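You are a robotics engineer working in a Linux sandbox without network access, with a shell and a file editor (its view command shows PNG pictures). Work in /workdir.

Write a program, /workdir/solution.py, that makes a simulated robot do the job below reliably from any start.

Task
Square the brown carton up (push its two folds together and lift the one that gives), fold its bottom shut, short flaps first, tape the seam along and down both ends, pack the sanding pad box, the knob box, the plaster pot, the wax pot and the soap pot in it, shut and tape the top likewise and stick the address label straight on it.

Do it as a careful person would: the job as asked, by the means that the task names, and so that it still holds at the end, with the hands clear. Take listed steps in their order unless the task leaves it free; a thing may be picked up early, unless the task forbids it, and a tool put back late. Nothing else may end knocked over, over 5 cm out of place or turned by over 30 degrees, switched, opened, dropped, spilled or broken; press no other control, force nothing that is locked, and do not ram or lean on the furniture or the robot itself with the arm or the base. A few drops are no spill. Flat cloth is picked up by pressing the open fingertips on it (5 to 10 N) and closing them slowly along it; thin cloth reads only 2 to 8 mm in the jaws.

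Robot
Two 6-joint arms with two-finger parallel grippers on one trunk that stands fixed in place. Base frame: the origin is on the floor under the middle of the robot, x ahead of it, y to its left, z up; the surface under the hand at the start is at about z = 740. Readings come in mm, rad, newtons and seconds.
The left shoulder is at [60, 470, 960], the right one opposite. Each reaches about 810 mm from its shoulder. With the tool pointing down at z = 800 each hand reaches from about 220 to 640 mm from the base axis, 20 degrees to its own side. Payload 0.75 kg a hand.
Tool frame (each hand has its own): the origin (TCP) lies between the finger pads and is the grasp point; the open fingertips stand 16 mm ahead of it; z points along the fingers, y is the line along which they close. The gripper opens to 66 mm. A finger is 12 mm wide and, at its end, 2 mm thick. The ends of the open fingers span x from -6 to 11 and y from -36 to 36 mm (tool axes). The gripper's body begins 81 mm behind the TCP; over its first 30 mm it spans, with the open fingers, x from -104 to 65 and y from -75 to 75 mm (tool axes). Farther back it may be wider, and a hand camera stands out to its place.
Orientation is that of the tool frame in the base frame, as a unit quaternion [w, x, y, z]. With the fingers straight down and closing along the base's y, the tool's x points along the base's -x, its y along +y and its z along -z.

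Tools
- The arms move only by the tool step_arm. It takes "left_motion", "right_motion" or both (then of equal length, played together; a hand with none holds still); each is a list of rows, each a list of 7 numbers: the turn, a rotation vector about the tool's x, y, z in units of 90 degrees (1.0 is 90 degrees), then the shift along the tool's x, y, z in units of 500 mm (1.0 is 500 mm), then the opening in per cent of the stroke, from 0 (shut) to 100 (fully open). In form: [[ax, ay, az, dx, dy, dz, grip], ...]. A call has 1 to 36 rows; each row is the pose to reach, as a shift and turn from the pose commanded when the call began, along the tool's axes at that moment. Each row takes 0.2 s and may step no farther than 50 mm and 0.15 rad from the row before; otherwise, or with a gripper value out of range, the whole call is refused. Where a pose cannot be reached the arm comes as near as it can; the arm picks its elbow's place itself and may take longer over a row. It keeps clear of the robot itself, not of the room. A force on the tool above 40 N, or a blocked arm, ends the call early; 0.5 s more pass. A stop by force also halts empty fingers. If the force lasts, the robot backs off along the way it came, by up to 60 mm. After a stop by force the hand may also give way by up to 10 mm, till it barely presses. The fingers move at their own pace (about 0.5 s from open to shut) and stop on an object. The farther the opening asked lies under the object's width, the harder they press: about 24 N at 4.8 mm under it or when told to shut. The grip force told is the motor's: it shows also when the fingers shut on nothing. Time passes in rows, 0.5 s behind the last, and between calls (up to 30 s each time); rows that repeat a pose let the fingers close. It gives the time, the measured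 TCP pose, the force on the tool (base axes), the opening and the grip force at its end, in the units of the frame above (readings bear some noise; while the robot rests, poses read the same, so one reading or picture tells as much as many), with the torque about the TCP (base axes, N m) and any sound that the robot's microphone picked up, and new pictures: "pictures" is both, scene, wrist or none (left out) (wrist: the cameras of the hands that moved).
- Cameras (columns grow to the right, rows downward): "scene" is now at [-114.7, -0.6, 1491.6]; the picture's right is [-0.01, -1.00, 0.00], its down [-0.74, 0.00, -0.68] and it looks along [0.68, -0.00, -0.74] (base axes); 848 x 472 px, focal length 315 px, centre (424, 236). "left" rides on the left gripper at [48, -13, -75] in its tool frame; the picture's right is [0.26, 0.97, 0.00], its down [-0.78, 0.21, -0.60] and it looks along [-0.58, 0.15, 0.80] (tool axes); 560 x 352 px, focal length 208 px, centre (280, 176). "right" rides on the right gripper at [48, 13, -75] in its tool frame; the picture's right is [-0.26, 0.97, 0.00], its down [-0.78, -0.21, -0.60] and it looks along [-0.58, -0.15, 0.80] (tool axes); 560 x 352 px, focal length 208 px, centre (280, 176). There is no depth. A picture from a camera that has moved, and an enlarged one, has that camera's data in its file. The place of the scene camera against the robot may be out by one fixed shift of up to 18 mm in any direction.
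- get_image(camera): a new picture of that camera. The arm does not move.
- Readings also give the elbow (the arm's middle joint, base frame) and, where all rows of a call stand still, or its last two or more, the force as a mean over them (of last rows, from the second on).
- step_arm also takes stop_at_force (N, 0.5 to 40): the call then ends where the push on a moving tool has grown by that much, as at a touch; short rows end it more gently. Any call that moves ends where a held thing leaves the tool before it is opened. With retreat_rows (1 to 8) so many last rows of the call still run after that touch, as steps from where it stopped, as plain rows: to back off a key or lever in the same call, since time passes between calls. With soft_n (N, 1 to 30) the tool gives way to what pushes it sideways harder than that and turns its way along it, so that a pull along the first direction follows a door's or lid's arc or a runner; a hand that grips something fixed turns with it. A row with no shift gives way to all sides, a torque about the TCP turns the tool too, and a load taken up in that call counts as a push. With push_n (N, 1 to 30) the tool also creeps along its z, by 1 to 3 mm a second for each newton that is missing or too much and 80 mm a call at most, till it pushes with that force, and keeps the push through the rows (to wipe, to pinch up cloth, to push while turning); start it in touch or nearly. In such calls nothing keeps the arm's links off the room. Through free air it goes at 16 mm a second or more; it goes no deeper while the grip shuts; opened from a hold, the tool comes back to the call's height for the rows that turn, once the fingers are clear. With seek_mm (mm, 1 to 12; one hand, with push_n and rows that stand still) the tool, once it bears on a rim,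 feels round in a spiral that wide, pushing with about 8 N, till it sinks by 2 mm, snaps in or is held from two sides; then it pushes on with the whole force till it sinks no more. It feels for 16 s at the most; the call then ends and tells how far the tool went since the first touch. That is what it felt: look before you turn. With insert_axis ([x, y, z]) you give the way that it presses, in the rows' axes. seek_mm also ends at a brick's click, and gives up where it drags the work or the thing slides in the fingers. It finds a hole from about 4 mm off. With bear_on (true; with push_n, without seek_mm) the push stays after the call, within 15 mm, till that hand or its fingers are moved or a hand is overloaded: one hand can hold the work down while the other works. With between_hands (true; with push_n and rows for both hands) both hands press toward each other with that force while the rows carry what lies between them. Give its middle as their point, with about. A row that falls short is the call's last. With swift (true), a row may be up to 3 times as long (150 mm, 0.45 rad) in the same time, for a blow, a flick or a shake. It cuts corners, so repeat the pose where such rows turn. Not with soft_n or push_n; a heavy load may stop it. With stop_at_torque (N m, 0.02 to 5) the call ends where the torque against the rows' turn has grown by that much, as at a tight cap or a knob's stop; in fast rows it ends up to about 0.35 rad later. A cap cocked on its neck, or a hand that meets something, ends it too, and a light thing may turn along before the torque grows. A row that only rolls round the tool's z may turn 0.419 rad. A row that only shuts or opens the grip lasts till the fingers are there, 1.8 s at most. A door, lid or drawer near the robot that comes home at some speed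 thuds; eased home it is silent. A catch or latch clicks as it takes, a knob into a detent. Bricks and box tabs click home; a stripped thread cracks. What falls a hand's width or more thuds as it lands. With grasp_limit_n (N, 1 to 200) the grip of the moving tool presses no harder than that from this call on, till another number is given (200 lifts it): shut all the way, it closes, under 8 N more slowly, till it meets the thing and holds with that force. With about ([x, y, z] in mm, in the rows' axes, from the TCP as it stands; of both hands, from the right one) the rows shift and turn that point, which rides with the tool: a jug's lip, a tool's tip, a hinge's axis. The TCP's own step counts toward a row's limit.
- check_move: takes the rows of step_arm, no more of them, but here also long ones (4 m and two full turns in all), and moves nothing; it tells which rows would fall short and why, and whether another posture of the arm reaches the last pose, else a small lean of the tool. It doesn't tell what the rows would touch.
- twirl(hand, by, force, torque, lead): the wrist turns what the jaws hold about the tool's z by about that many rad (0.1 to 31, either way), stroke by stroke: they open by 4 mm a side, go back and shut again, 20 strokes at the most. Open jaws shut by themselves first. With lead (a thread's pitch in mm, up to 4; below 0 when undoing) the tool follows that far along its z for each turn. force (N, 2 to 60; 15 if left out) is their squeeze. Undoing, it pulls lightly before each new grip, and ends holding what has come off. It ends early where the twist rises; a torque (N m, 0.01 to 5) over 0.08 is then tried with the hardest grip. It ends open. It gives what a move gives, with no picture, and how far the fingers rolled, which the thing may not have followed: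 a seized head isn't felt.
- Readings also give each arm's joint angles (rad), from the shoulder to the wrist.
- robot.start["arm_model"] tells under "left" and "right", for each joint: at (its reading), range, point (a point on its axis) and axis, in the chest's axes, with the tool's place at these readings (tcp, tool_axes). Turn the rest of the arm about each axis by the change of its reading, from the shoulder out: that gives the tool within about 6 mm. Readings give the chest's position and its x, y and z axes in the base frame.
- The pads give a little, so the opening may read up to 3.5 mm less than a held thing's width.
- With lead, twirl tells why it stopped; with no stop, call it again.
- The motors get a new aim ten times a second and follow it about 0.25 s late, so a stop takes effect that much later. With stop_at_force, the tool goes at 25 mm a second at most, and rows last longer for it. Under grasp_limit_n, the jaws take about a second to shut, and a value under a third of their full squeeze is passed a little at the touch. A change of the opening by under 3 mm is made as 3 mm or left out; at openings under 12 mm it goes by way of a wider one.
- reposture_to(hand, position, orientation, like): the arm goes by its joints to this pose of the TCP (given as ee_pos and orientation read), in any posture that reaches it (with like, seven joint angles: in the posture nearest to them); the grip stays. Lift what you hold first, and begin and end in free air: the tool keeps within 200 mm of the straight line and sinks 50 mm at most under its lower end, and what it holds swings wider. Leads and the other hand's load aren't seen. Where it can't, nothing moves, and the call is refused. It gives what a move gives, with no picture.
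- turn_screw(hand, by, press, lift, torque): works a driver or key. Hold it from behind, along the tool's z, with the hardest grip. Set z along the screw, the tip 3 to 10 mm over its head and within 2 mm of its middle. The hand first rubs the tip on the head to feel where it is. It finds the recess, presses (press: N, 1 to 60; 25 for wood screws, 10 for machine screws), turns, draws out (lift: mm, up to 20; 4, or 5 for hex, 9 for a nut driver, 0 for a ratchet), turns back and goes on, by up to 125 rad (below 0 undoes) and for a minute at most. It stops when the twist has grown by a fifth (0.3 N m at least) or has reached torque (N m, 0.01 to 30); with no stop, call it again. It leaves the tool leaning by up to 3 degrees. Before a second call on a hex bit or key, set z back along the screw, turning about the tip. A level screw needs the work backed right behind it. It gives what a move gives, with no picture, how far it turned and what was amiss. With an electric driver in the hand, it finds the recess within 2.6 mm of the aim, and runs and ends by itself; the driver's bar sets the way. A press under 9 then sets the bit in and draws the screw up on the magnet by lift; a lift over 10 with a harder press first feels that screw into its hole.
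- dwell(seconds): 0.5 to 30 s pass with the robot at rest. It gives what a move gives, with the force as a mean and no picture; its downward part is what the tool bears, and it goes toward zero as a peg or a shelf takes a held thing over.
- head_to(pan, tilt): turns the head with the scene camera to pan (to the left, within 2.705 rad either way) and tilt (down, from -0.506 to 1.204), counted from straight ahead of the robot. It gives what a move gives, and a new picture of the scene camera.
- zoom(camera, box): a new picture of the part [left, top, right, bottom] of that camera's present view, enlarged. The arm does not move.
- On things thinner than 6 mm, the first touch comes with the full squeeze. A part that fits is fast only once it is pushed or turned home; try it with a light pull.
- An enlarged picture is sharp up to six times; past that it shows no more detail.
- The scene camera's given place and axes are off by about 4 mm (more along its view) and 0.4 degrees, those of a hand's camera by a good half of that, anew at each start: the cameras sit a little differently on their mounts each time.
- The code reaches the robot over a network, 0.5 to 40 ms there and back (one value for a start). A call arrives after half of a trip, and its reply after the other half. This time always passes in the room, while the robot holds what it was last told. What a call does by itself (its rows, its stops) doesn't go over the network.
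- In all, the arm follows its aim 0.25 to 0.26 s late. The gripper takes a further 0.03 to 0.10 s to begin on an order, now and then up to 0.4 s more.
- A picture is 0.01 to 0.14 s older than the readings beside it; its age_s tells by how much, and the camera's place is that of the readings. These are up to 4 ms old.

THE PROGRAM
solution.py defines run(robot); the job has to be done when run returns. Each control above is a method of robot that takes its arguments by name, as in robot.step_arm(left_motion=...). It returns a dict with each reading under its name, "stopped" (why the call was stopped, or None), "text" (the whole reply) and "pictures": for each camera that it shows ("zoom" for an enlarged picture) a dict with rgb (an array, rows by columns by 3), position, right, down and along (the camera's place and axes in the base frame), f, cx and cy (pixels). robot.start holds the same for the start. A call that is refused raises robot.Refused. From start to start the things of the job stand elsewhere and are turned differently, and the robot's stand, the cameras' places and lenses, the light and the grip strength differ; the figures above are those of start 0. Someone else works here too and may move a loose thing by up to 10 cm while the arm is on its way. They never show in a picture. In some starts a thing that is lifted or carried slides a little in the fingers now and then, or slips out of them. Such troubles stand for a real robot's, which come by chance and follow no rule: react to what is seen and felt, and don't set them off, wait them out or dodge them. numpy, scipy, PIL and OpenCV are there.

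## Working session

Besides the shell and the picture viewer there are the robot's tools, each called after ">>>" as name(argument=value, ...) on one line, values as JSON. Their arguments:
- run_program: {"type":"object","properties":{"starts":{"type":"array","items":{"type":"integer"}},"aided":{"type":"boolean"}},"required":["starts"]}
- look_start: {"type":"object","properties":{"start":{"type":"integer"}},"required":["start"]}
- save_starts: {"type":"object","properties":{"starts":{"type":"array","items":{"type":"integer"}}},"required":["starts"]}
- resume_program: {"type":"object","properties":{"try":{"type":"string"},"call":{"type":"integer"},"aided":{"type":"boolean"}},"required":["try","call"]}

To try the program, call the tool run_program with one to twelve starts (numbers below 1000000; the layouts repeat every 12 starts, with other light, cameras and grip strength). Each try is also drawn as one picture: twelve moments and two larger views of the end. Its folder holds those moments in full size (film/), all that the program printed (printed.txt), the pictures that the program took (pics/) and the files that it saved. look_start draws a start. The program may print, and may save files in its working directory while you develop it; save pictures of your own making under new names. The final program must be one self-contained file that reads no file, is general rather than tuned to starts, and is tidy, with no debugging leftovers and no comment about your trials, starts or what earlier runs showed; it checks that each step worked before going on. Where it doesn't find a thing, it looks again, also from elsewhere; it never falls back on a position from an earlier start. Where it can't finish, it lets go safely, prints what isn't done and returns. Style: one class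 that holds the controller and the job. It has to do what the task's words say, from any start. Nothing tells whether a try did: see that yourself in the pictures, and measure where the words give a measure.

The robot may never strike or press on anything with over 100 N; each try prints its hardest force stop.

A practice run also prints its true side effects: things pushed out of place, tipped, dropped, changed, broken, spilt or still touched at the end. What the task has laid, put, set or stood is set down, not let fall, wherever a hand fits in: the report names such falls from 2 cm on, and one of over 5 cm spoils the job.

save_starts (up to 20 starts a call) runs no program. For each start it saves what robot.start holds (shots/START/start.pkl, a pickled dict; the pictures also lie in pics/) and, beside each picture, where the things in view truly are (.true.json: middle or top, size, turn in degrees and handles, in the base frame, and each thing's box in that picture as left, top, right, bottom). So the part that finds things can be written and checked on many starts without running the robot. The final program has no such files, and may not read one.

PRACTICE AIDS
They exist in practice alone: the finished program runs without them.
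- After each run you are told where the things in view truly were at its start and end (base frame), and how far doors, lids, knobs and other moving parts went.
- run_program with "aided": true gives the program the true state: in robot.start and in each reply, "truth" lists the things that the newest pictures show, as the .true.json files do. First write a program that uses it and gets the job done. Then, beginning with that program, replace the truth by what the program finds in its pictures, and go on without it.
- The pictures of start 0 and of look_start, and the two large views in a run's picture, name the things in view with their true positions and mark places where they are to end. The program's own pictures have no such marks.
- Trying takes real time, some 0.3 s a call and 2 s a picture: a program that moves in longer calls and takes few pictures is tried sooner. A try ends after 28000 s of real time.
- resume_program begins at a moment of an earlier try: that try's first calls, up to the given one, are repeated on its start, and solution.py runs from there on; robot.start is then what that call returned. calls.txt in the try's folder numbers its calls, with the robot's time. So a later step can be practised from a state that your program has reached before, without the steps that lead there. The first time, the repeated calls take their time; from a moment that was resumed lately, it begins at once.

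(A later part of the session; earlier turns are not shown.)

```bash
cd /workdir && cat src/30_sight.py src/40_find.py
```

```text
    # ---------------------------------------------------------------- cameras and calibration

    def picture(self, camera, box=None):
        """A new picture with the camera's place as the robot reads it."""
        if box is None:
            data = self.call('get_image', camera=camera)['pictures'][camera]
        else:
            data = self.call('zoom', camera=camera, box=[int(b) for b in box])['pictures']['zoom']
        return self.view_of(data)

    @staticmethod
    def view_of(data):
        axes = np.array([data[name] for name in ('right', 'down', 'along')], float).T
        return View(data['rgb'], vec(*data['position']), axes, data['f'], vec(data['cx'], data['cy']))

    @staticmethod
    def true_scene_view(view, error):
        return view._replace(origin=view.origin + error[:3], axes=from_rotvec(error[3:]) @ view.axes)

    @staticmethod
    def true_hand_view(view, hand, q, offset, mount):
        (p0, R0), (p1, R1) = forward(hand, q), forward(hand, q + offset)
        return view._replace(origin=p1 + R1 @ ((view.origin - p0) @ R0 + mount[:3]),
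                             axes=R1 @ from_rotvec(mount[3:]) @ R0.T @ view.axes)

    def box_round(self, points):
        """The part of the scene camera's picture that holds these points."""
        height, width = self.overview.rgb.shape[:2]
        pixels = project(self.true_scene_view(self.overview, self.scene_error), points)
        low, high = pixels.min(0), pixels.max(0)
        size = np.minimum(max(*((high - low) / (width, height)), 1 / 6), 1) * vec(width, height)
        corner = np.clip((low + high - size) / 2, 0, (width, height) - size)
        return np.r_[corner, corner + size]

    def look_at(self, centre, size):
        """An enlarged picture of the space of this size round centre, by the scene camera."""
        corners = centre + np.array(list(product((-0.5, 0.5), repeat=3))) * size
        return self.true_scene_view(self.picture('scene', self.box_round(corners)), self.scene_error)

    def look_from(self, hand):
        self.wait(STILL)
        view, arm = self.picture(hand), self.arms[hand]
        return self.true_hand_view(view, hand, self.read_joints(hand), arm.offset, arm.mount)

    @staticmethod
    def texture(view, ground):
        """The fine pattern that a view shows at a grid of points, and where it is not hidden by the robot."""
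        rgb = sample(view.rgb, project(view, ground))
        seen = cv2.morphologyEx(np.uint8((rgb[..., 0] > 45) & (rgb[..., 0] >= rgb[..., 2])),
                                cv2.MORPH_CLOSE, np.ones((7, 7)))
        grey = np.log(rgb.mean(-1, dtype=np.float32) + 25)
        return cv2.GaussianBlur(grey, (0, 0), 1) - cv2.GaussianBlur(grey, (0, 0), 5), seen

    def match_patches(self, view, ground, pattern, known, reach):
        """Pairs of a pixel in a hand's view and the point of the map that looks the same."""
        half = 16
        own, seen = self.texture(view, ground)
        usable = cv2.erode(seen, np.ones((2 * half + 5,) * 2)) & known
        edge, pixels, points = half + reach, [], []
        for i, j in np.argwhere(usable[edge:-edge:18, edge:-edge:18]) * 18 + edge:
            likeness = cv2.matchTemplate(pattern[i - edge:i + edge + 1, j - edge:j + edge + 1],
                                         own[i - half:i + half + 1, j - half:j + half + 1], cv2.TM_CCOEFF_NORMED)
            a, b = np.unravel_index(likeness.argmax(), likeness.shape)
            if likeness[a, b] < 0.55 or min(a, b) < 1 or max(a, b) >= 2 * reach:
                continue
            lines = np.array([likeness[a - 1:a + 2, b], likeness[a, b - 1:b + 2]])
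            sharpness = 2 * lines[:, 1] - lines[:, 0] - lines[:, 2]
            if sharpness.min() > 0.03:
                pixels.append(project(view, ground[i, j]))
                points.append(ground[i + a - reach, j + b - reach]
                              + np.r_[(lines[:, 2] - lines[:, 0]) / (2 * sharpness), 0])
        return np.reshape(pixels, (-1, 2)), np.reshape(points, (-1, 3))

    def table_map(self, tiles, error):
        """A map of the table with a point per mm: the points, their pattern, and where that is known."""
        views = [self.true_scene_view(tile, error) for tile in tiles]
        ground = np.stack(np.broadcast_arrays(*np.ogrid[200:760, -620:620], TABLE), -1)
        flat = self.find_flat(views[0])
        if flat is not None:
            u, w, _ = np.moveaxis((ground - flat.p) @ flat.R, -1, 0)
            inside = (np.abs(w) < 135) & (u > -120) & (u < 291)
            ground[inside, 2] += np.interp(u[inside], [-120, 50], [7.5, 13.5])
        pattern, known = np.zeros(ground.shape[:2], np.float32), np.zeros(ground.shape[:2], np.uint8)
        for view in views:
            own, seen = self.texture(view, ground)
            seen = cv2.erode(seen, np.ones((25, 25)))
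            pattern, known = np.where(seen, own, pattern), known | seen
        return ground, pattern, known

    def fit_errors(self, tiles, shots):
        """The errors of the scene camera, the joints and the hand cameras that make all views agree."""
        spread = np.r_[[12] * 3, [0.012] * 3, np.tile(np.r_[[0.04] * 6, [2] * 3, [0.004] * 3], 2)]

        def hand_view(x, hand, q, view):
            offset, mount = (x * spread)[6:].reshape(2, 2, 6)[HANDS.index(hand)]
            return self.true_hand_view(view, hand, q, offset, mount)

        def misfit(x, pairs):
            scene = self.true_scene_view(tiles[0], (x * spread)[:6])
            return np.concatenate([project(hand_view(x, *shot), cast(scene, theirs, z)) - pixels
                                   for shot, pixels, theirs, z in pairs])

        x = np.zeros(len(spread))
        for reach, scales in ((45, np.geomspace(15, 1.5, 10)), (12, np.geomspace(2, 0.5, 6)), (5, [0.3] * 6)):
            ground, pattern, known = self.table_map(tiles, (x * spread)[:6])
            scene, pairs = self.true_scene_view(tiles[0], (x * spread)[:6]), []
            for shot in shots:
                pixels, points = self.match_patches(hand_view(x, *shot), ground, pattern, known, reach)
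                pairs.append((shot, pixels, project(scene, points), points[:, 2]))
            for scale in scales:
                errors = misfit(x, pairs)
                weight = np.repeat(1 / np.hypot(scale, np.linalg.norm(errors, axis=1)), 2)
                slopes = np.stack([(misfit(x + d, pairs) - errors).ravel() for d in np.eye(len(x)) * 1e-4], 1) * 1e4
                slopes *= weight[:, None]
                x = x - np.linalg.solve(slopes.T @ slopes + 4 * np.eye(len(x)),
                                        slopes.T @ (errors.ravel() * weight) + 4 * x)
        agreeing = [(np.linalg.norm(misfit(x, [pair]), axis=1) < 1).sum() for pair in pairs]
        return x * spread, np.reshape(agreeing, (-1, 2))

    def calibrate(self):
        """Measure how the readings are off, by comparing the hands' views of the table with the head's."""
        self.park()
        self.call('head_to', pan=0.0, tilt=0.88)
        self.wait(STILL)
        self.overview = self.picture('scene')
        for _ in range(3):
            tiles = [self.look_at(vec(x, y, TABLE), size) for x, y, size in (
                (450, 0, (480, 640, 0)), (360, 340, (280, 400, 0)), (360, -340, (280, 400, 0)),
                (360, 0, (280, 400, 0)), (610, 0, (280, 500, 0)))]
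            shots = []
            for q in CALIBRATION_POSES:
                self.swing_to(q, q, grip=100.0)
                self.wait(STILL)
                shots += [(hand, self.read_joints(hand), self.picture(hand)) for hand in HANDS]
            self.park()
            errors, agreeing = self.fit_errors(tiles, shots)
            if (agreeing > 25).sum(0).min() >= 5:
                self.scene_error = errors[:6]
                for hand, (offset, mount) in zip(HANDS, errors[6:].reshape(2, 2, 6)):
                    arm = self.arms[hand]
                    arm.offset, arm.mount, arm.q = offset, mount, arm.q + offset
                    arm.way = Way(*forward(hand, arm.q), arm.grip, np.zeros(3))
                return
        raise Trouble('the cameras could not be calibrated')


    # ---------------------------------------------------------------- finding things

    @staticmethod
    def edge_field(view, faint):
        """For each pixel the doubled direction of its edge, of length near one where the edge is clear."""
        image = cv2.GaussianBlur(np.log(view.rgb.astype(np.float32) + 30), (0, 0), 1)
        gx, gy = (cv2.Sobel(image, cv2.CV_32F, *order) / 8 for order in ((1, 0), (0, 1)))
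        xx, yy, xy = (gx * gx).mean(-1), (gy * gy).mean(-1), (gx * gy).mean(-1)
        return np.stack([yy - xx, -2 * xy], -1) / (xx + yy + faint ** 2)[..., None]

    @staticmethod
    def edge_scores(view, field, lines):
        """How well each group of lines runs along edges: about 0 to 1."""
        ends = project(view, lines.reshape(len(lines), -1, 2, 3))
        start, run = ends[:, :, 0], ends[:, :, 1] - ends[:, :, 0]
        pixels = start[:, :, None] + run[:, :, None] * np.linspace(0.06, 0.94, 10)[:, None]
        values = sample(field, pixels.reshape(len(lines), -1, 2)).reshape(pixels.shape).mean(2)
        doubled = 2 * np.arctan2(run[..., 1], run[..., 0])
        return (values[..., 0] * np.cos(doubled) + values[..., 1] * np.sin(doubled)).reshape(lines.shape[:-2]).mean(-1)

    @staticmethod
    def likeness(view, colour, bridge=1):
        """For each pixel, from 0 to 1, how much it is like this colour; gaps so wide in pixels are bridged."""
        ratio = np.log(cv2.blur(view.rgb, (2, 2)).astype(np.float32) + 20) - np.log(np.float32(colour) + 20)
        brighter = ratio.mean(-1)
        like = np.exp(-((ratio - brighter[..., None]) ** 2).sum(-1) / 0.25 ** 2 - brighter ** 2 / 0.5 ** 2)
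        return cv2.morphologyEx(like, cv2.MORPH_CLOSE, np.ones((bridge, bridge)))

    def fit(self, view, shape, guess, reach, yaw_reach, faint=0.03):
        """The place and yaw near a guess at which a shape agrees best with a view, and how well (0 to 1)."""
        lines, field = np.array(shape.lines, float), self.edge_field(view, faint)
        size, pixel = np.ptp(lines[..., :2], axis=(0, 1)).max(), np.linalg.norm(guess.p - view.origin) / view.f
        likeness = None if shape.colour is None else self.likeness(view, shape.colour, int(4 / pixel) * 2 + 1)

        def agreement(blurred, places, R):
            score = np.mean([self.edge_scores(view, blurred, part @ R.T + places[:, None, None, None]).max(1)
                             for part in (lines[None], *shape.flaps)], 0)
            if likeness is None:
                return score
            coloured = sample(likeness, project(view, np.array(shape.spots) @ R.T + places[:, None])).mean(1)
            return score * (0.1 + 0.9 * coloured)

        best, spans = vec(*guess.p[:2], azimuth_of(guess.R[:, 0])), vec(reach, reach, yaw_reach)
        for step in [step for step in (5.0, 2.0, 0.7) if step < reach / 2]:
            steps = vec(step, step, np.degrees(2 * step / size))
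            grids = [b + np.arange(-(r // s), r // s + 1) * s for b, r, s in zip(best, spans, steps)]
            places = np.array(list(product(grids[0], grids[1], [guess.p[2]])))
            blurred = cv2.GaussianBlur(field, (0, 0), max(0.5 * step / pixel, 0.8))
            scores = np.array([agreement(blurred, places, turn(Z, yaw)) for yaw in grids[2]])
            i, j = np.unravel_index(scores.argmax(), scores.shape)
            best, spans = vec(*places[j, :2], grids[2][i]), np.minimum(1.7 * steps, spans)
        return Way(vec(*best[:2], guess.p[2]), turn(Z, best[2])), scores[i, j]

    def found(self, view, shape, guess, reach, yaw_reach, least, faint=0.03):
        """The pose of a shape near a guess, or None where it agrees less than the least."""
        pose, score = self.fit(view, shape, guess, reach, yaw_reach, faint)
        return pose if score > least else None

    def search(self, name, centre, size, find, hand=None):
        """Find a thing in a space with the scene camera; failing that, look from above with a free hand."""
        pose = find(self.look_at(centre, size))
        if pose is None and hand:
            self.enter(**{hand: [Way(vec(min(centre[0], 480) - 130, centre[1], TABLE + 340), frame(-Z, x=-X))]})
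            pose = find(self.look_from(hand))
            self.park(hand)
        if pose is None:
            raise Trouble(f'the {name} is not seen')
        return pose

    def find_flat(self, view):
        """The flat carton: the middle of its lowest long wall, with x towards the right fold."""
        lines, middle = [], vec(85, 0, 0)
        for w in (-1, 1):
            lines += chain((-117.5, 55 * w, 7.5), (-117.5, 131 * w, 7.5), (47.5, 131 * w, 13.5), (47.5, 55 * w, 13.5))
            lines += chain((52.5, 55 * w, 13.5), (52.5, 135 * w, 13.5), (287.5, 135 * w, 13.5), (287.5, 55 * w, 13.5))
        pose = self.found(view, Shape(lines - middle), Way(vec(440, 0, TABLE), turn(Z, -90)), 150, 35, 0.4)
        return pose and Way(pose.p - pose.R @ middle, pose.R)

    def see_flat(self):
        return self.search('flat carton', vec(450, 0, TABLE), (480, 640, 0), self.find_flat, 'left')

    def see_sleeve(self):
        """The opened carton on its long wall: the place under its middle, and the angle of its short walls."""
        def shape(angle):
            lean, top = 85 * np.cos(np.radians(angle)) * X, (170 * np.sin(np.radians(angle)) + 5) * Z
            lines = chain(vec(-118, -135, 2) - lean, vec(118, -135, 2) - lean)
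            lines += [(vec(x, -131, 8) - lean, vec(x, -131, -6) + top + lean) for x in (-122, 122)]
            lines += [(vec(x, -50, 0) + top + lean, vec(x, 50, 0) + top + lean) for x in (-123.5, 123.5)]
            return Shape(lines + chain(*rectangle(top + lean, 236, 270)))

        def find(view):
            fits = [(*self.fit(view, shape(angle), self.carton, 90, 20), angle) for angle in range(62, 100, 4)]
            pose, score, angle = max(fits, key=lambda fit: fit[1])
            return (pose, angle) if score > 0.33 else None

        self.carton, angle = self.search('opened carton', self.carton.p + 90 * Z, (400, 480, 180), find, 'left')
        return angle

    def find_carton(self, view, base, state, reach):
        """The standing carton with its upper flaps in this state, or None."""
        top, eye = base + WALL, (view.origin - self.carton.p) @ self.carton.R
        walls = [line for a, b in chain(*rectangle(top * Z, 247, 177)) if (eye - a)[:2] @ (a + b)[:2] > 0
                 for line in chain(a - top * Z, a, b, b - top * Z)]
        flaps = [flap_edges(side + opposite, top, angles) for side, angles in zip((90, 0), state) if len(angles)
                 for opposite in (0, 180)]
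        return self.found(view, Shape(walls, flaps=flaps), self.carton, reach, reach / 4, 0.3, 0.012)

    def see_carton(self, base, state, hand='right', reach=110):
        size = (290 + reach, 290 + reach, base + WALL + FLAP)
        self.carton = self.search('carton', self.carton.p + size[2] / 2 * Z, size,
                                  lambda view: self.find_carton(view, base, state, reach), hand)
        return self.carton

    def flap_angles(self, view, base):
        """How far the near, far, left and right flaps are folded in."""
        field = cv2.GaussianBlur(self.edge_field(view, 0.012), (0, 0), 1.5)
        flaps = [flap_edges(side, base + WALL, TILTS) for side in (-90, 90, 180, 0)]
        return TILTS[self.edge_scores(view, field, np.array(flaps) @ self.carton.R.T + self.carton.p).argmax(1)]

    @staticmethod
    def shape_of(good, eye=None):
        """A good's top; with the camera's place in the good's axes, also what it sees of the sides."""
        length, width, height = good.size
        top = height * Z
        corners = ring(top, length / 2) if good.round else rectangle(top, length, width)
        lines = chain(*corners)
        if eye is not None and good.round:
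            foot = ring(0 * Z, length / 2, azimuth_of(eye) - 88, azimuth_of(eye) + 88, 1)
            lines += 2 * [(point, point + top) for point in foot]
        elif eye is not None:
            lines = box_edges(corners, eye)
        return Shape(lines, [top + f * (corner - top) for corner in corners for f in (0.5, 0.8)], good.colour)

    def fit_good(self, view, good, guess, reach, yaw_reach=10):
        shape = self.shape_of(good, (view.origin - guess.p) @ guess.R)
        return self.fit(view, shape, guess, reach, 0 if good.round else yaw_reach, 0.02)

    def find_good(self, view, good):
        """Where a good stands, or None."""
        guess = Way(vec(500, 390, BOARD), np.eye(3))
        if good.round:
            pose, score = self.fit_good(view, good, self.fit_good(view, good, guess, 240)[0], 6)
        else:
            rough, _ = self.fit(view, self.shape_of(good), guess, 240, 90)
            pose, score = max((self.fit_good(view, good, Way(rough.p, rough.R @ turn(Z, yaw)), 45) for yaw in (0, 90)),
                              key=lambda fit: fit[1])
        return pose if score > (0.45 if good.round else 0.2) else None

    def see_goods(self, goods):
        """Where those of these goods stand that are seen; the first has to be."""
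        def find(view):
            poses = {good: self.find_good(view, good) for good in goods}
            return poses[goods[0]] and {good: pose for good, pose in poses.items() if pose}

        return self.search(goods[0].name, vec(500, 390, BOARD + 30), (500, 440, 80), find, 'left')

    def find_gun(self, view):
        """The lying tape gun, or None."""
        top = ROLL + 25 * Z
        lines = chain(*ring(top, 53)) + chain(*ring(top, 36.5))
        lines += 3 * chain((-25, -8, -12), (-148, -8, -12)) + 3 * chain((-25, -27.5, 11), (-148, -27.5, 11))
        spots = ring(top, 26, count=6) + [vec(x, -18.5, 10) for x in range(-140, -40, 15)]
        return self.found(view, Shape(lines, spots, RED), Way(vec(440, -300, TABLE + 29), np.eye(3)), 160, 40, 0.25)

    def gun_below(self, gun):
        """Where the right hand, which is over the handle, sees the gun; None if it is not about there."""
        lines = [line for radius in (53, 36.5) for line in chain(*ring(ROLL + 25 * Z, radius, 130, 230, 5))]
        lines += 3 * [((-35, across, 11), (-145, across, 11)) for across in (-8, -29)]
        return self.found(self.look_from('right'), Shape(lines), gun, 14, 3, 0.6)

    def see_gun(self):
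        return self.search('tape gun', vec(440, -320, TABLE + 30), (480, 360, 60), self.find_gun, 'right')

    def find_label(self, view, guess, reach):
        """The address label, with x along it towards the top of its print, or None."""
        corners = rectangle(0 * Z, 114, 76)
        shape = Shape(chain(*corners), [0.9 * corner for corner in corners], WHITE)
        return self.found(view, shape, guess, reach, 40, 0.35, 0.06)

    def see_label(self, guess, reach):
        size = (130 + 2 * reach, 100 + 2 * reach, 0)
        return self.search('label', guess.p, size, lambda view: self.find_label(view, guess, reach), 'right')
```

```bash
cd /workdir && cat src/50_square.py src/55_fold.py
```

```text
    # ---------------------------------------------------------------- squaring up

    @staticmethod
    def poke(flat, hand, along, height, lean=15, grip=100.0, push=0 * Z):
        """The outer fingertip so far from the flat carton's left fold, with the hand leaning outwards."""
        side, u = SIDE[hand], flat.R[:, 0]
        R = frame(heading(azimuth_of(u) + 90 - 90 * side, 90 - lean), y=-u)
        return tip_at(flat.p + flat.R @ vec(along - 120, -36, height), R, grip, push, vec(2, 0.33 * side * grip, 16))

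    def room_to_square(self, flat, goods, gun):
        """How near the hands and the folds come to other things when the carton is opened where it lies."""
        ways = [self.poke(flat, *stage) for stage in (('left', -9, 4), ('left', 14, 0, 30), ('right', 419, 8))]
        hands = np.concatenate([way.p + hand_outline(66) @ way.R.T for way in ways])
        folds = flat.p + np.array(list(product((-120, 291), range(-135, 136, 15), [0]))) @ flat.R.T
        return min(room_round(goods + gun, hands), room_round(goods, folds) - 25, room_round(gun, folds) + 4)

    def slide_flat(self, flat, goal):
        """Press two fingertips on the flat carton and draw it over the table."""
        def tips(f, above, force=0.0):
            R = turn(Z, f * azimuth_of(flat.R.T @ goal.R[:, 0])) @ flat.R
            return {hand: tip_at(flat.p + f * (goal.p - flat.p) + R @ vec(along, 0, height + above),
                                 R @ frame(heading(90, 80), x=-Y), 0.0, -force * Z)
                    for hand, along, height in zip(HANDS, (-85, 240), (8, 13))}

        self.enter(**self.per_hand([tips(0, 120), tips(0, 0), tips(1, 0)]), grip=0.0)
        self.move(**tips(0, 15))
        self.settle(*HANDS, within=3)
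        self.move(**self.per_hand([tips(0, 0), tips(0, 0, 6)]), step=6)
        self.move(**tips(1, 0, 6), step=8)
        for _ in range(2):
            self.shift(**{hand: (way.p - self.pose(hand)[0]) * (X + Y) for hand, way in tips(1, 0).items()}, step=4)
        self.move(**self.per_hand([tips(1, 8), tips(1, 120)]))
        self.park()

    def make_room(self):
        """Slide the flat carton to where the hands fit beside both folds."""
        goods, gun = list(self.see_goods(GOODS).items()), self.see_gun()
        gun = [(part, Way(gun.p + gun.R @ place, gun.R)) for part, place in GUN_PARTS]
        places = [Way(vec(x, y, TABLE), turn(Z, yaw))
                  for x, y, yaw in product(range(420, 460, 8), range(20, 140, 4), range(-99, -83, 3))]
        goal = max(places, key=lambda place: min(self.room_to_square(place, goods, gun), 20)
                   - 0.1 * abs(place.p[0] - 436) - 0.4 * abs(azimuth_of(place.R[:, 0]) + 90))
        enough = min(self.room_to_square(goal, goods, gun) - 5, 8)
        for _ in range(3):
            flat = self.see_flat()
            near = np.linalg.norm(flat.p - goal.p) < 12 and abs(azimuth_of(flat.R.T @ goal.R[:, 0])) < 3
            if near and self.room_to_square(flat, goods, gun) > enough:
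                return flat
            self.slide_flat(flat, goal)
        return self.see_flat()

    def open_flat(self, flat):
        """Push the folds together, lift the right one, and bend the walls over until they stay square."""
        u, table = flat.R[:, 0], dict.fromkeys(HANDS, 0.0)

        def poke(hand, along, height, *arguments, **options):
            return self.poke(flat, hand, along, height + table[hand], *arguments, **options)

        def outer_tip(hand):
            return self.point(hand, vec(2, 33 * SIDE[hand], 16))

        def opened(angle, force, lean=43, grip=0.0):
            c, s = np.cos(np.radians(angle)), np.sin(np.radians(angle))
            slid = np.clip(175 - (62 * c / s if 170 * s > 62 else 170 * c), 2, 100)
            return dict(left=poke('left', slid - 2 * s, 3 - min(angle / 4, 4), lean, grip, force * u),
                        right=poke('right', slid + 240 + 170 * c, 4 + 170 * s,
                                   push=-force * unit((240 + 170 * c) * u + 170 * s * Z)))

        paths = {hand: [poke(hand, along, height) for height in (130, 14)] for hand, along in zip(HANDS, (-9, 419))}
        self.enter(**paths, grip=100.0)
        self.move(**paths)
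        self.settle(*HANDS)
        for hand in HANDS:
            if not self.touch(hand, -30 * Z):
                raise Trouble('the table is not felt beside the carton')
            table[hand] = outer_tip(hand)[2] - TABLE
        for off in (9, 1):
            self.move(poke('left', -off, 3), poke('right', 410 + off, 10), step=3)
            self.settle(*HANDS, within=0.8)
        for force in (4, 12):
            self.move(Way(push=force * u), Way(push=-force * u))
        apart = np.linalg.norm(outer_tip('left') - outer_tip('right'))
        first = [opened(*stage, 100) for stage in ((2, 12, 15), (7, 12, 15), (12, 10, 22), (20, 8, 30), (28, 6, 38))]
        self.move(**self.per_hand(first[1:]), step=6)
        if np.linalg.norm(outer_tip('left') - outer_tip('right')) > apart - 5:
            self.move(**self.per_hand(first[::-1]), step=8)
            self.move(**{hand: path[::-1] for hand, path in paths.items()}, step=10)
            raise Trouble('the carton only tilts')
        self.move(**opened(35, 4, 43, 100), step=8)
        self.move(**opened(35, 4), ramp=True)
        self.move(**self.per_hand([opened(*stage) for stage in ((50, 2), (70, 1), (90, 0), (100, 0))]), step=8)
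        self.move(right=Way(push=-4 * Z))
        self.move(Way(self.arms['left'].way.p - 25 * u + 8 * Z), opened(110, 0)['right']._replace(push=-4 * Z), step=6)
        self.shift(left=-30 * u + 120 * Z)
        self.shift(left=-60 * u + 60 * Z)
        self.move(right=[opened(angle, 0)['right']._replace(push=-4 * Z) for angle in (120, 130, 136)], step=8)
        self.wait(25)
        self.move(right=[opened(angle, 0)['right'] for angle in (125, 110, 95, 80)], step=10)
        self.shift(right=90 * u + 80 * Z)
        self.park()
        self.carton = Way(flat.p + 105 * u, flat.R)

    def square_up(self):
        self.open_flat(self.make_room())
        if self.see_sleeve() < 74:
            raise Trouble('the carton does not stay square')

    # ---------------------------------------------------------------- turning the carton over

    @staticmethod
    def pinch(centre, height, azimuth, roll=90, depth=28, grip=0.0, dips=(0, -25)):
        """Both hands on the ends of two short flaps, which reach to 131 mm from this middle of the carton."""
        R = turn(Z, azimuth) @ turn(X, -roll)
        return {hand: tip_at(vec(*centre, TABLE + height) + R @ vec(-SIDE[hand] * 121.75, depth - 131, 0),
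                             R @ frame(heading(90, dip), x=-Z), grip) for hand, dip in zip(HANDS, dips)}

    def stand_up(self):
        """Take the lying sleeve by its short bottom flaps, stand it bottom up and turn it to the work place."""
        start, azimuth, lying, middle = self.carton.p[:2], azimuth_of(self.carton.R[:, 0]), vec(440, -10), vec(385, -15)
        approach = [self.pinch(start, height, azimuth, 0, depth, 80, (42, 42))
                    for height, depth in ((230, -30), (135, -20), (88.5, 28))]
        rolling = [self.pinch(lying + f * (middle - lying), 88.5 * np.cos(f * np.pi / 2) + 135 * np.sin(f * np.pi / 2)
                              + 36 * np.sqrt(f * (1 - f)), -90, 90 * f, dips=(20, 20)) for f in np.linspace(0, 1, 7)]
        self.enter(**self.per_hand(approach + rolling), grip=80)
        self.move(**approach[1])
        self.settle(*HANDS, within=2.5)
        self.move(**approach[2], step=15)
        self.move(Way(grip=0.0), Way(grip=0.0))
        self.move(**self.pinch(lying, 88.5, -90, 0, dips=(42, 42)), step=8, swing=2)
        self.carton = Way(vec(*lying, TABLE), turn(Z, -90))
        self.move(Way(grip=45.0), Way(grip=45.0))
        self.move(**self.pinch(lying, 88.5, -90, 0, grip=45.0, dips=(20, 20)))
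        self.move(**rolling[0])
        self.move(**self.per_hand(rolling[1:-1]), step=20, swing=5)
        self.move(**rolling[-1], step=8, swing=3)
        self.move(Way(grip=45.0), Way(grip=45.0))
        self.carton = Way(vec(*middle, TABLE) + 5 * X, turn(Z, -89))
        self.move(**self.pinch(self.carton.p[:2], 135, -89, grip=45.0))
        self.carry_round(BOTTOM_UP)
        self.see_carton(BOTTOM_UP, OPEN)

    def carry_round(self, base):
        """Shut the fingers on the upright short flaps and set the carton down at its work place."""
        start, azimuth, goal, height = self.carton.p[:2], azimuth_of(self.carton.R[:, 0]), WORK_PLACE[base], base + 52.5
        path = [self.pinch(start + f * (goal - start), height + up, azimuth + f * (WORK_AZIMUTH - azimuth))
                for f, up in ((0, 0), (0, 12), (0.25, 12), (0.5, 12), (0.75, 12), (1, 12), (1, -1))]
        self.move(**path[0])
        self.move(**self.per_hand(path[1:-1]), step=20, swing=5)
        self.carton = Way(vec(*goal, TABLE), turn(Z, WORK_AZIMUTH))
        self.move(**path[-1], step=5)
        self.move(Way(grip=60.0), Way(grip=60.0))
        self.move(**self.pinch(goal, height, WORK_AZIMUTH, depth=-50, grip=60.0), step=20)
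        self.park()

    def put_in_place(self, base):
        """Look at the open carton, and carry it to its work place unless it stands there."""
        for _ in range(3):
            carton = self.see_carton(base, OPEN)
            place, azimuth = carton.p[:2], azimuth_of(carton.R[:, 0])
            if np.linalg.norm(place - WORK_PLACE[base]) < 12 and abs(azimuth - WORK_AZIMUTH) < 4:
                return carton
            above = [self.pinch(place, base + 52.5, azimuth, depth=depth, grip=100.0) for depth in (-50, -18, 28)]
            self.enter(**self.per_hand(above), grip=100.0)
            self.move(**above[1])
            self.settle(*HANDS, within=2.5)
            self.move(**above[2], step=15)
            self.carry_round(base)
        raise Trouble('the carton does not come to its work place')

    def turn_over(self):
        """Take two opposite corners of the carton in the open fingers and roll it over about that diagonal."""
        diagonal, middle, line, low, high = unit((-101.5, 64, 0)), vec(410, -15), 102.0, 82, 106

        def corners(centre, height, azimuth, f=0.0, force=6.0, out=0.0):
            R = turn(Z, azimuth - azimuth_of(diagonal)) @ turn(diagonal, -180 * f)
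            return {hand: tip_at(vec(*centre, TABLE + height) + SIDE[hand] * (120 + out) * R @ diagonal,
                                 R @ frame(heading(48 - 90 * SIDE[hand], 34 - 68 * f), x=Z), 100.0,
                                 -SIDE[hand] * force * R @ diagonal) for hand in HANDS}

        carton = self.see_carton(BOTTOM_UP, SHUT)
        start, azimuth = carton.p[:2], azimuth_of(carton.R @ diagonal)
        approach = [corners(start, height, azimuth, 0, 0, out) for height, out in ((290, 62), (high, 50), (high, 12))]
        rolling = [corners(start, high + 25, azimuth)]
        rolling += [corners(middle, np.interp(f, [0, 0.2, 0.6, 1], [175, 218, 218, 115]), line, f)
                    for f in np.linspace(0, 1, 13)]
        leave = [corners(middle, height, line, 1, force, out) for height, force, out in (
            (low + 1, 6, 0), (low + 2, 0, 0), (low + 5, 0, 45), (200, 0, 65), (290, 0, 40))]
        self.enter(**self.per_hand(approach + rolling + leave), grip=100.0)
        self.move(**self.per_hand(approach[:2]))
        self.move(**approach[2], step=15)
        self.settle(*HANDS, within=2.5)
        self.move(**self.per_hand([corners(start, high, azimuth, 0, force) for force in (0, 3, 6)]), step=4)
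        self.move(**self.per_hand(rolling), step=14)
        self.carton = Way(vec(*middle, TABLE), turn(Z, line + azimuth_of(diagonal)))
        self.move(**leave[0], step=6)
        self.move(**self.per_hand(leave[1:3]), step=12)
        self.move(**self.per_hand(leave[3:]))
        self.park()
        self.see_carton(UPRIGHT, OPEN)

    # ---------------------------------------------------------------- folding the flaps

    @staticmethod
    def fork(rim, hand, tip, roll, gap, dip=36, finger=-1, push=(0, 0, 0), splay=0, flap=-1):
        """The open fingers astride the near (-1) or far (1) long flap, pointing in from the hand's own end.

        tip is where the inner (-1) or outer (1) finger ends: so far in from the end, in from the hinge of the
        long flap and above it; push is along the same axes. A roll lifts the outer finger over the inner one.
        """
        axes, sense = np.c_[SIDE[hand] * rim.R[:, 0], -flap * rim.R[:, 1], Z], SIDE[hand] * flap
        R = frame(heading(azimuth_of(axes[:, 0]) + SIDE[hand] * splay, dip), x=-Z) @ turn(Z, sense * roll)
        return tip_at(rim.p + axes @ (tip - vec(120, 85, 0)), R, gap / 0.66, axes @ push,
                      vec(2, sense * finger * gap / 2, 16))

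    def spread_long_flaps(self, rim):
        """Bend the long flaps outwards a little, so that the corners of the short ones pass between them."""
        path = [{hand: self.fork(rim, hand, (120, inside, up), 0, 36, 48, flap=SIDE[hand]) for hand in HANDS}
                for inside, up in ((16, 135), (16, 68), (0, 68), (-20, 66), (0, 68), (12, 68), (12, 135))]
        self.enter(**self.per_hand(path), grip=55.0)
        self.move(**path[1], step=20)
        self.settle(*HANDS, within=2.5)
        self.move(**self.per_hand(path[2:4]), step=6)
        self.move(**self.per_hand(path[4:]), step=12)

    @staticmethod
    def rim_of(carton, base):
        """The middle between the hinges of the upper flaps."""
        return Way(carton.p + (base + WALL - 0.5) * Z, carton.R)

    def fold_short_flaps(self, base):
        """Fold the short flaps in, and bend the near long one over them so far that it keeps them down."""
        rim = self.rim_of(self.put_in_place(base), base)
        # The empty carton is held in place by a firm press; in the full one the short flaps must clear the goods.
        down, press = ((38, 47, -3), 14) if base else ((34, 47, 0), 8)

        def both(*arguments, **options):
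            return {hand: self.fork(rim, hand, *arguments, **options) for hand in HANDS}

        def short(angle, radius, roll, force=0.0):
            c, s = np.cos(np.radians(angle)), np.sin(np.radians(angle))
            return both((radius * s - 7 * c, 47, radius * c + 9 * s - 4), roll, 66, push=(force * c, 0, -force * s),
                        splay=np.interp(angle, [-15, 60], [8, 0]))

        shorts = [short(-8, 135, 5), short(-12, 62, 10), short(0, 62, 10), short(30, 58, 12, 3), short(60, 50, 18, 4),
                  short(85, 42, 25, 6), both(down, 30, 66, push=(0, 0, -press))]
        near_long = [self.fork(rim, 'right', down, roll, gap, push=(0, 0, -press))
                     for roll, gap in ((30, 66), (50, 66), (65, 66), (80, 66), (92, 66), (92, 50))]
        leave = [both(tip, roll, 66) for tip, roll in (((32, 52, 10), 25), ((-25, 56, 42), 20), ((-35, 60, 125), 10))]
        self.spread_long_flaps(rim)
        self.move(**self.per_hand(shorts[:2]))
        self.settle(*HANDS, within=2.5)
        self.move(**self.per_hand(shorts[2:]), step=10)
        self.move(right=near_long, swing=4, ramp=True)
        self.wait(4)
        self.move(right=near_long[::-1], swing=5, ramp=True)
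        self.move(**self.per_hand(leave[:2]), step=10)
        self.move(**leave[2], step=20)
        self.shift(vec(-30, 70, 20), vec(-30, -70, 20))
        self.park()
        self.see_carton(base, AJAR)

    def shut_long_flaps(self, base):
        """Push the long flaps in from both sides, until the left hand holds them down astride the seam."""
        rim, lag = self.rim_of(self.see_carton(base, AJAR), base), 0.0

        def both(far, near, force=0.0, radius=65, roll=-18):
            (c, cn), (s, sn) = np.cos(np.radians([far, near])), np.sin(np.radians([far, near]))
            return dict(left=self.fork(rim, 'left', (62, radius * s - 4 * c + lag, radius * c + 6 * s), roll, 66, 42, 1,
                                       (0, force * c, -force * s), flap=1),
                        right=tip_at(rim.p + rim.R @ vec(-28, radius * sn - 5 * cn - 85, radius * cn + 5 * sn),
                                     rim.R @ frame(heading(120, 45), x=-Z), 0.0, force * rim.R @ vec(0, cn, -sn)))

        def astride(up, gap, force):
            return self.fork(rim, 'left', (62, 85 + lag, up), 0, gap, 42, 0, (0, 0, -force))

        above = {hand: Way(way.p + 70 * Z, way.R, way.grip) for hand, way in both(-18, 0).items()}
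        self.enter(**self.per_hand([above, both(-18, 0), both(60, 65)]))
        self.move(**above)
        self.move(**both(-18, 0), step=20)
        self.settle(*HANDS, within=2.5)
        self.move(**both(0, 25), step=8)
        for far, near, force in ((15, 38, 2), (30, 48, 3), (45, 57, 4), (58, 64, 5), (64, 66, 5)):
            self.move(**both(far, near, force), step=5)
            outer_tip = (self.point('left', vec(2, 33, 16)) - rim.p) @ rim.R
            lag = np.clip(lag + 0.7 * (outer_tip[1] - 85 + 65 * np.sin(np.radians(far)) - 2), 0, 35)
        lag = 0.0
        self.move(astride(30, 66, 7), both(0, 68, 4)['right'], step=5, swing=4)
        self.move(astride(3, 52, 12), both(0, 86, 2)['right'], step=6, ramp=True)
        self.move(right=Way(self.arms['right'].way.p + rim.R @ vec(15, -50, 70), push=0 * Z), step=15)
        self.shift(right=vec(-20, -100, 50))
        self.park('right')
        rim = self.rim_of(self.see_carton(base, SHUT, None, 45), base)
        along, aside, up = (self.point('left') - rim.p) @ rim.R
        if abs(along + 58) > 20 or abs(aside) > 16 or not -3 < up < 13:
            raise Trouble('the long flaps are not shut')
        return Way(rim.p + 2.5 * Z, rim.R)
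```

```bash
cd /workdir && cat src/60_tape.py src/70_pack.py src/90_run.py
```

```text
    # ---------------------------------------------------------------- taping

    @staticmethod
    def over_handle(gun, height, grip=None, back=0.0):
        """The right hand over the lying gun's handle, with its large camera towards the handle's end."""
        return Way(gun.p + gun.R @ (HANDLE + vec(back, 0, height)), frame(-Z, x=gun.R[:, 0]), grip)

    def take_gun(self):
        """Lift the gun by its handle; its head sinks until the handle rests against the gripper."""
        arm = self.arms['right']
        for _ in range(3):
            gun = self.see_gun()
            self.enter(right=[self.over_handle(gun, height) for height in (230, -6)], grip=70.0)
            self.move(right=self.over_handle(gun, 70))
            self.settle('right')
            seen = self.gun_below(gun)
            if seen:
                gun = seen
                self.move(right=self.over_handle(gun, -6), step=12)
                self.settle('right')
                self.move(right=Way(grip=0.0))
                if 17 < self.width('right') < 27:
                    break
                self.move(right=Way(grip=70.0))
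            self.move(right=self.over_handle(gun, 230))
            self.park('right')
        else:
            raise Trouble('the tape gun could not be gripped')
        self.gun, arm.load = gun, self.put_gun_back
        path = [self.over_handle(gun, height, back=back) for back, height in ((15, 60), (45, 120), (75, 165), (75, 260))]
        self.move(right=path, step=12)
        self.move(right=Way(R=turn(gun.R[:, 1], -32) @ path[-1].R))
        arm.contact, arm.weight, arm.bias = GUN_IN_HAND.p + GUN_IN_HAND.R @ ROLLER, 4.0, np.zeros(6)

    @staticmethod
    def gun_way(roller, travel, tilt, push=0 * Z):
        """The way point that holds the gun's roller there, with the handle leading at this tilt."""
        s, c = np.sin(np.radians(tilt)), np.cos(np.radians(tilt))
        R = np.c_[-s * Z - c * travel, c * Z - s * travel, np.cross(Z, travel)] @ GUN_IN_HAND.R.T
        return tip_at(roller, R, None, push, GUN_IN_HAND.p + GUN_IN_HAND.R @ ROLLER)

    def put_gun_back(self):
        """Set the gun's head on the table and lower the handle until the gun lies where it lay."""
        arm, gun = self.arms['right'], self.gun
        path = [self.over_handle(gun, height, back=back) for back, height in ((75, 260), (75, 165), (75, 135))]
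        self.enter(right=path)
        self.move(right=path[1], step=20)
        self.settle('right', within=3)
        self.move(right=path[2], step=8)
        arm.weight, arm.contact = 0.0, np.zeros(3)
        self.move(right=[self.over_handle(gun, height, back=back) for back, height in ((36, 92), (9, 46), (-3, 8))],
                  step=10)
        self.settle('right', within=3)
        self.move(right=self.over_handle(gun, -4, back=-5), step=4)
        self.move(right=Way(grip=70.0))
        arm.load = None
        self.move(right=self.over_handle(gun, 200), step=25)
        self.park('right')

    def draw_tape(self, rim):
        """Roll the tape up the right end, along the seam and down the left end, and tear it off there."""
        u, lane, aside = rim.R[:, 0], np.zeros(3), np.zeros(3)

        def roller(along, up, tilt, inward=0.0, down=0.0):
            return self.gun_way(rim.p + rim.R @ (vec(along, 0, up) + lane + aside), -u, tilt,
                                rim.R @ vec(-np.sign(along) * inward, 0, -down))

        def roll(*stages, step=5, steer=Y):
            self.move(right=[roller(*stage) for stage in stages], step=step)
            along, up = stages[-1][:2]
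            reached = (self.point('right', self.arms['right'].contact) - rim.p) @ rim.R
            aside[:] = np.clip(aside - 0.7 * steer * (reached - vec(along, 0, up) - lane), -22, 22)

        def steady(along, across, up, azimuth=-54, dip=45, grip=0.0, force=0.0):
            return tip_at(rim.p + rim.R @ vec(along, across, up), rim.R @ frame(heading(azimuth, dip), x=-Z), grip,
                          -force * Z)

        self.enter(right=[roller(190, 30, 85), roller(150, -49, 85)])
        for lane[1], force in ((0, 4), (10, 5), (-10, 5), (20, 5)):
            self.move(right=[roller(175, -20, 85), roller(150, -49, 85)], step=15)
            self.settle('right')
            self.rips = 0
            roll((135.5, -49, 85), (135.5, -49, 85, force), step=4)
            roll((135.5, -8, 85, force))
            if self.rips >= 2:
                break
            aside[:] = 0
        else:
            raise Trouble('the tape does not take hold')
        roll((135.5, 0, 85, 3.5), (132, 8.5, 84, 2.5, 4), (123.5, 12, 80, 0, 6), step=4)
        roll((114, 12, 55, 0, 8), (90, 12, 55, 0, 8), step=4)
        roll((54, 12, 55, 0, 8))
        self.move(left=[steady(-78, 0, 18, 0, 42, 85.0), steady(-100, 15, 40, 0, 42), steady(-100, 100, 45, 0, 55),
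                        steady(-70, 110, 45, -40, 58), steady(-10, 66, 25)], step=20)
        self.move(left=steady(-10, 62, 0, force=10), step=6)
        roll((-30, 12, 55, 0, 8), step=8)
        roll((-105, 12, 48, 0, 8), step=8)
        roll((-123.5, 12, 44, 0, 8), (-133, 9, 40, 0, 6), (-136, 2, 40, 0, 3), (-137, -6, 40, 0, 1), step=4)
        aside[1:] += -6, -12
        self.rips = 0
        for up in (-9, -20, -27, -34, -41, -48, -55):
            roll((-135.5, up, 40, 5), step=4, steer=Y + Z)
            if self.rips >= 2:
                break
        roll((-135.5, up, 58, 3))
        self.move(right=[roller(-175, up + 8, 65), roller(-210, 20, 74)], step=10)
        self.move(left=steady(-10, 90, 40), right=roller(-195, 55, 78))
        self.shift(left=vec(-20, 150, 60))
        self.park('left')
        self.move(right=roller(150, 60, 85))

    def seal(self, base):
        """Shut the long flaps and tape them."""
        rim = self.shut_long_flaps(base)
        self.take_gun()
        self.draw_tape(rim)
        self.put_gun_back()
        self.see_carton(base, SHUT)

    # ---------------------------------------------------------------- packing

    @staticmethod
    def carry(start, end):
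        """A way from over the goods to over the carton, which rises above the flaps first."""
        spin = from_rotvec(rotvec(end.R @ start.R.T) / 4)
        return [Way(vec(*(0.75 * start.p + 0.25 * end.p)[:2], end.p[2]), spin @ start.R), end]

    def plan_packing(self, good, standing, carton):
        """The way points that take a good, from the side where the hand has most room, and set it in its place."""
        pose, lift, up = standing[good], max(14, good.size[2] - 21) * Z, TABLE + WALL + FLAP
        others = [(other, standing[other]) for other in standing if other != good]
        target = carton.p + carton.R @ good.place + lift
        R = carton.R @ frame(heading(good.yaw, 90 - good.lean), x=-heading(good.yaw))
        clear = up + 6 - ((hand_outline(0) - FINGERTIP) @ R.T)[48:, 2].min()
        inside = [tip_at(vec(*target[:2], up + 22) + lift - 20 * carton.R[:, 0], turn(carton.R[:, 1], -14) @ R),
                  tip_at(vec(*target[:2], clear), R), tip_at(target + 9 * Z, R), tip_at(target, R)]
        options, sides = [], range(0, 360, 15 if good.round else 180 if good.size[0] > 60 else 90)
        for side, more in product(sides, (0, 8) if good.round else (0, -8, -14)):
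            azimuth = azimuth_of(pose.R[:, 0]) + side
            R = frame(heading(azimuth, 90 - good.lean - more), x=-heading(azimuth))
            grasp = tip_at(pose.p + lift, R)
            before = Way(grasp.p - 70 * R[:, 2], R)
            room = room_round(others, np.concatenate([p + hand_outline(66) @ R.T for p in np.linspace(before.p, grasp.p, 6)]))
            path = [Way(before.p + 80 * Z, R), before, grasp, Way(grasp.p + 120 * Z, R)]
            margin = ease('left', path + self.carry(path[3], inside[0]) + inside)
            if margin > 0:
                width = good.size[0 if side % 180 else 1]
                options.append((min(room, 20) + 40 * min(margin, 0.3) - 1.5 * abs(more), width, more, path))
        if not options:
            raise Trouble(f'the {good.name} is out of reach')
        _, width, more, path = max(options, key=lambda option: option[0])
        sunk = good.size[0] / 2 * np.sin(np.radians(abs(more))) * Z
        return width, path, inside[:2] + [Way(way.p + sunk / 2, way.R) for way in inside[2:]]

    def set_back(self, path):
        """Stand the good in the left hand where it was taken from."""
        self.enter(left=path)
        self.move(left=Way(path[1].p + 10 * Z, path[1].R), step=15)
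        self.settle('left')
        self.move(left=path[1], step=3)
        self.move(left=Way(grip=100.0))
        self.arms['left'].load = None
        self.move(left=path[2:])

    def pack(self, good):
        """Take a good from where it stands and set it down in the carton."""
        carton = self.put_in_place(UPRIGHT)
        standing = self.see_goods(GOODS[GOODS.index(good):])
        width, (above, before, grasp, high), inside = self.plan_packing(good, standing, carton)
        self.enter(left=[above], grip=100.0)
        self.move(left=before)
        self.settle('left')
        views = self.look_from('left'), self.look_at(standing[good].p + 30 * Z, (160, 160, 80))
        if max(self.fit_good(view, good, standing[good], 5, 3)[1] for view in views) < 0.25:
            raise Trouble(f'the {good.name} is no longer where it was seen')
        self.move(left=grasp, step=15)
        self.settle('left')
        self.move(left=Way(grip=0.0))
        if not -5 < self.width('left') - width < 3:
            raise Trouble(f'the {good.name} is not between the fingers')
        self.arms['left'].load = lambda: self.set_back([high, grasp, before, above])
        self.move(left=[high] + self.carry(high, inside[0]))
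        self.move(left=inside[1], step=20)
        self.settle('left')
        self.move(left=inside[2], step=15)
        self.settle('left')
        self.move(left=inside[3], step=3)
        self.move(left=Way(grip=min(100.0, (width + 9) / 0.66)))
        self.arms['left'].load = None
        self.move(left=inside[1], step=15)
        self.move(left=inside[0])
        self.park('left')

    # ---------------------------------------------------------------- labelling

    @staticmethod
    def label_hold(label, shift, grip, back=0.0, dip=12, tilt=0):
        """The right hand on the corner of a label's free end, coming in from the side."""
        along = heading(75, dip)
        return tip_at(label.p + label.R @ (vec(-47, -22, 0) + shift - back * along),
                      label.R @ turn(Y, -tilt) @ frame(along, y=Z), grip)

    def take_label(self):
        """Pinch the end of the label that stands out from the feeder, and draw it off."""
        label = self.see_label(Way(vec(420, -470, TABLE + 75), np.eye(3)), 200)
        path = [self.label_hold(label, 110 * Z, 50.0, 60), self.label_hold(label, 0, 50.0, 45), self.label_hold(label, 0, 50.0)]
        self.enter(right=path, grip=50.0)
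        self.move(right=path[1])
        self.settle('right')
        if not self.find_label(self.look_at(label.p, (200, 200, 0)), label, 5):
            raise Trouble('the label is no longer where it was seen')
        self.move(right=path[2], step=10)
        self.settle('right')
        self.move(right=Way(grip=0.0))
        self.move(right=[self.label_hold(label, shift, 0.0)
                         for shift in ((-8, 0, 5), (-20, 0, 20), (-28, 0, 50), (-30, 0, 100))], step=6)
        self.shift(right=90 * Z)

    def stick_label(self):
        """Lay the label on the near long flap, along the seam, and press it on all over."""
        carton = self.see_carton(UPRIGHT, SHUT)
        place = Way(carton.p + carton.R @ vec(0, -42, WALL + 2), carton.R)

        def hold(up, grip=0.0, back=0.0, dip=10, tilt=0):
            return self.label_hold(Way(place.p, place.R @ turn(Z, 2)), (1, 7, up), grip, back, dip, tilt)

        def press(along, across, up=0.0, force=0.0):
            return tip_at(place.p + place.R @ vec(along, across, up), place.R @ frame(heading(-25, 55), y=-heading(-25)),
                          0.0, -force * Z)

        def dab(along, across):
            return [press(along, across, 9), press(along, across), *2 * [press(along, across, 0, 4)], press(along, across, 9)]

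        self.take_label()
        self.enter(right=[hold(120, dip=4, tilt=10), hold(8)])
        self.move(right=hold(40, dip=4, tilt=10))
        self.settle('right')
        self.move(right=[hold(18, dip=6, tilt=6), hold(8)], step=4)
        self.settle('right')
        self.enter(left=[press(0, 22, 110), press(48, 22)], grip=0.0)
        self.move(left=press(0, 22, 12))
        self.settle('left')
        self.move(left=dab(0, 22) + dab(24, 22) + dab(44, 22) + dab(44, 0) + dab(24, 0) + dab(5, 5)[:-1], step=10)
        self.move(right=hold(13, 20.0), ramp=True, step=2)
        self.move(right=hold(13, 20.0, 28), step=5)
        self.move(right=[hold(60, 20.0, 40), hold(120, 20.0, 50)])
        self.park('right')
        self.move(left=press(5, 5, 9))
        for row, across in enumerate((30, 10, -10, -30)):
            self.move(left=[way for along in np.linspace(48, -48, 7) * (-1) ** row for way in dab(along, across)], step=18)
        self.shift(left=110 * Z)
        self.park('left')
        label = self.see_label(place, 30)
        if abs(azimuth_of(self.see_carton(UPRIGHT, SHUT).R.T @ label.R[:, 0])) > 8:
            print('The label is not straight.')

    # ---------------------------------------------------------------- the job

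    def withdraw(self):
        """Ease off, set down what is held, and take both hands out of the way."""
        for hand, arm in self.arms.items():
            self.adopt_pose(hand)
            if self.width(hand) < 10:
                arm.load, arm.weight = None, 0.0
        with suppress(Trouble, self.robot.Refused):
            self.move(**{hand: Way(grip=arm.grip if arm.load else max(arm.grip, 50.0)) for hand, arm in self.arms.items()})
        for hand, arm in self.arms.items():
            p, R = self.pose(hand)
            back = p - 25 * R[:, 2] + 10 * Z
            with suppress(Trouble, self.robot.Refused):
                self.move(**{hand: [Way(back), Way(vec(*back[:2], max(back[2], TABLE + 350)))]}, step=15)
        for hand, arm in self.arms.items():
            with suppress(Trouble, self.robot.Refused):
                if arm.load:
                    arm.load()
                arm.contact = np.zeros(3)
                self.park(hand)

    def attempt(self, name, step, *arguments):
        """Do a step, up to three times; tell whether it worked."""
        for _ in range(3):
            try:
                step(*arguments)
                return True
            except (Trouble, self.robot.Refused) as trouble:
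                print(f'Trying to {name}: {trouble}.')
                self.withdraw()
        return False

    def work(self):
        """Do the job step by step, and tell what is not done."""
        steps = [('calibrate the cameras', self.calibrate),
                 ('square the carton up', self.square_up),
                 ('stand the carton bottom up', self.stand_up),
                 ('fold the short bottom flaps', self.fold_short_flaps, BOTTOM_UP),
                 ('shut and tape the bottom', self.seal, BOTTOM_UP),
                 ('turn the carton over', self.turn_over),
                 *((f'pack the {good.name}', self.pack, good) for good in GOODS),
                 ('fold the short top flaps', self.fold_short_flaps, UPRIGHT),
                 ('shut and tape the top', self.seal, UPRIGHT),
                 ('stick the label on', self.stick_label)]
        for done, step in enumerate(steps):
            if not self.attempt(*step):
                print('Not done:', ', '.join(name for name, *_ in steps[done:]))
                return


def run(robot):
    Packer(robot).work()
```

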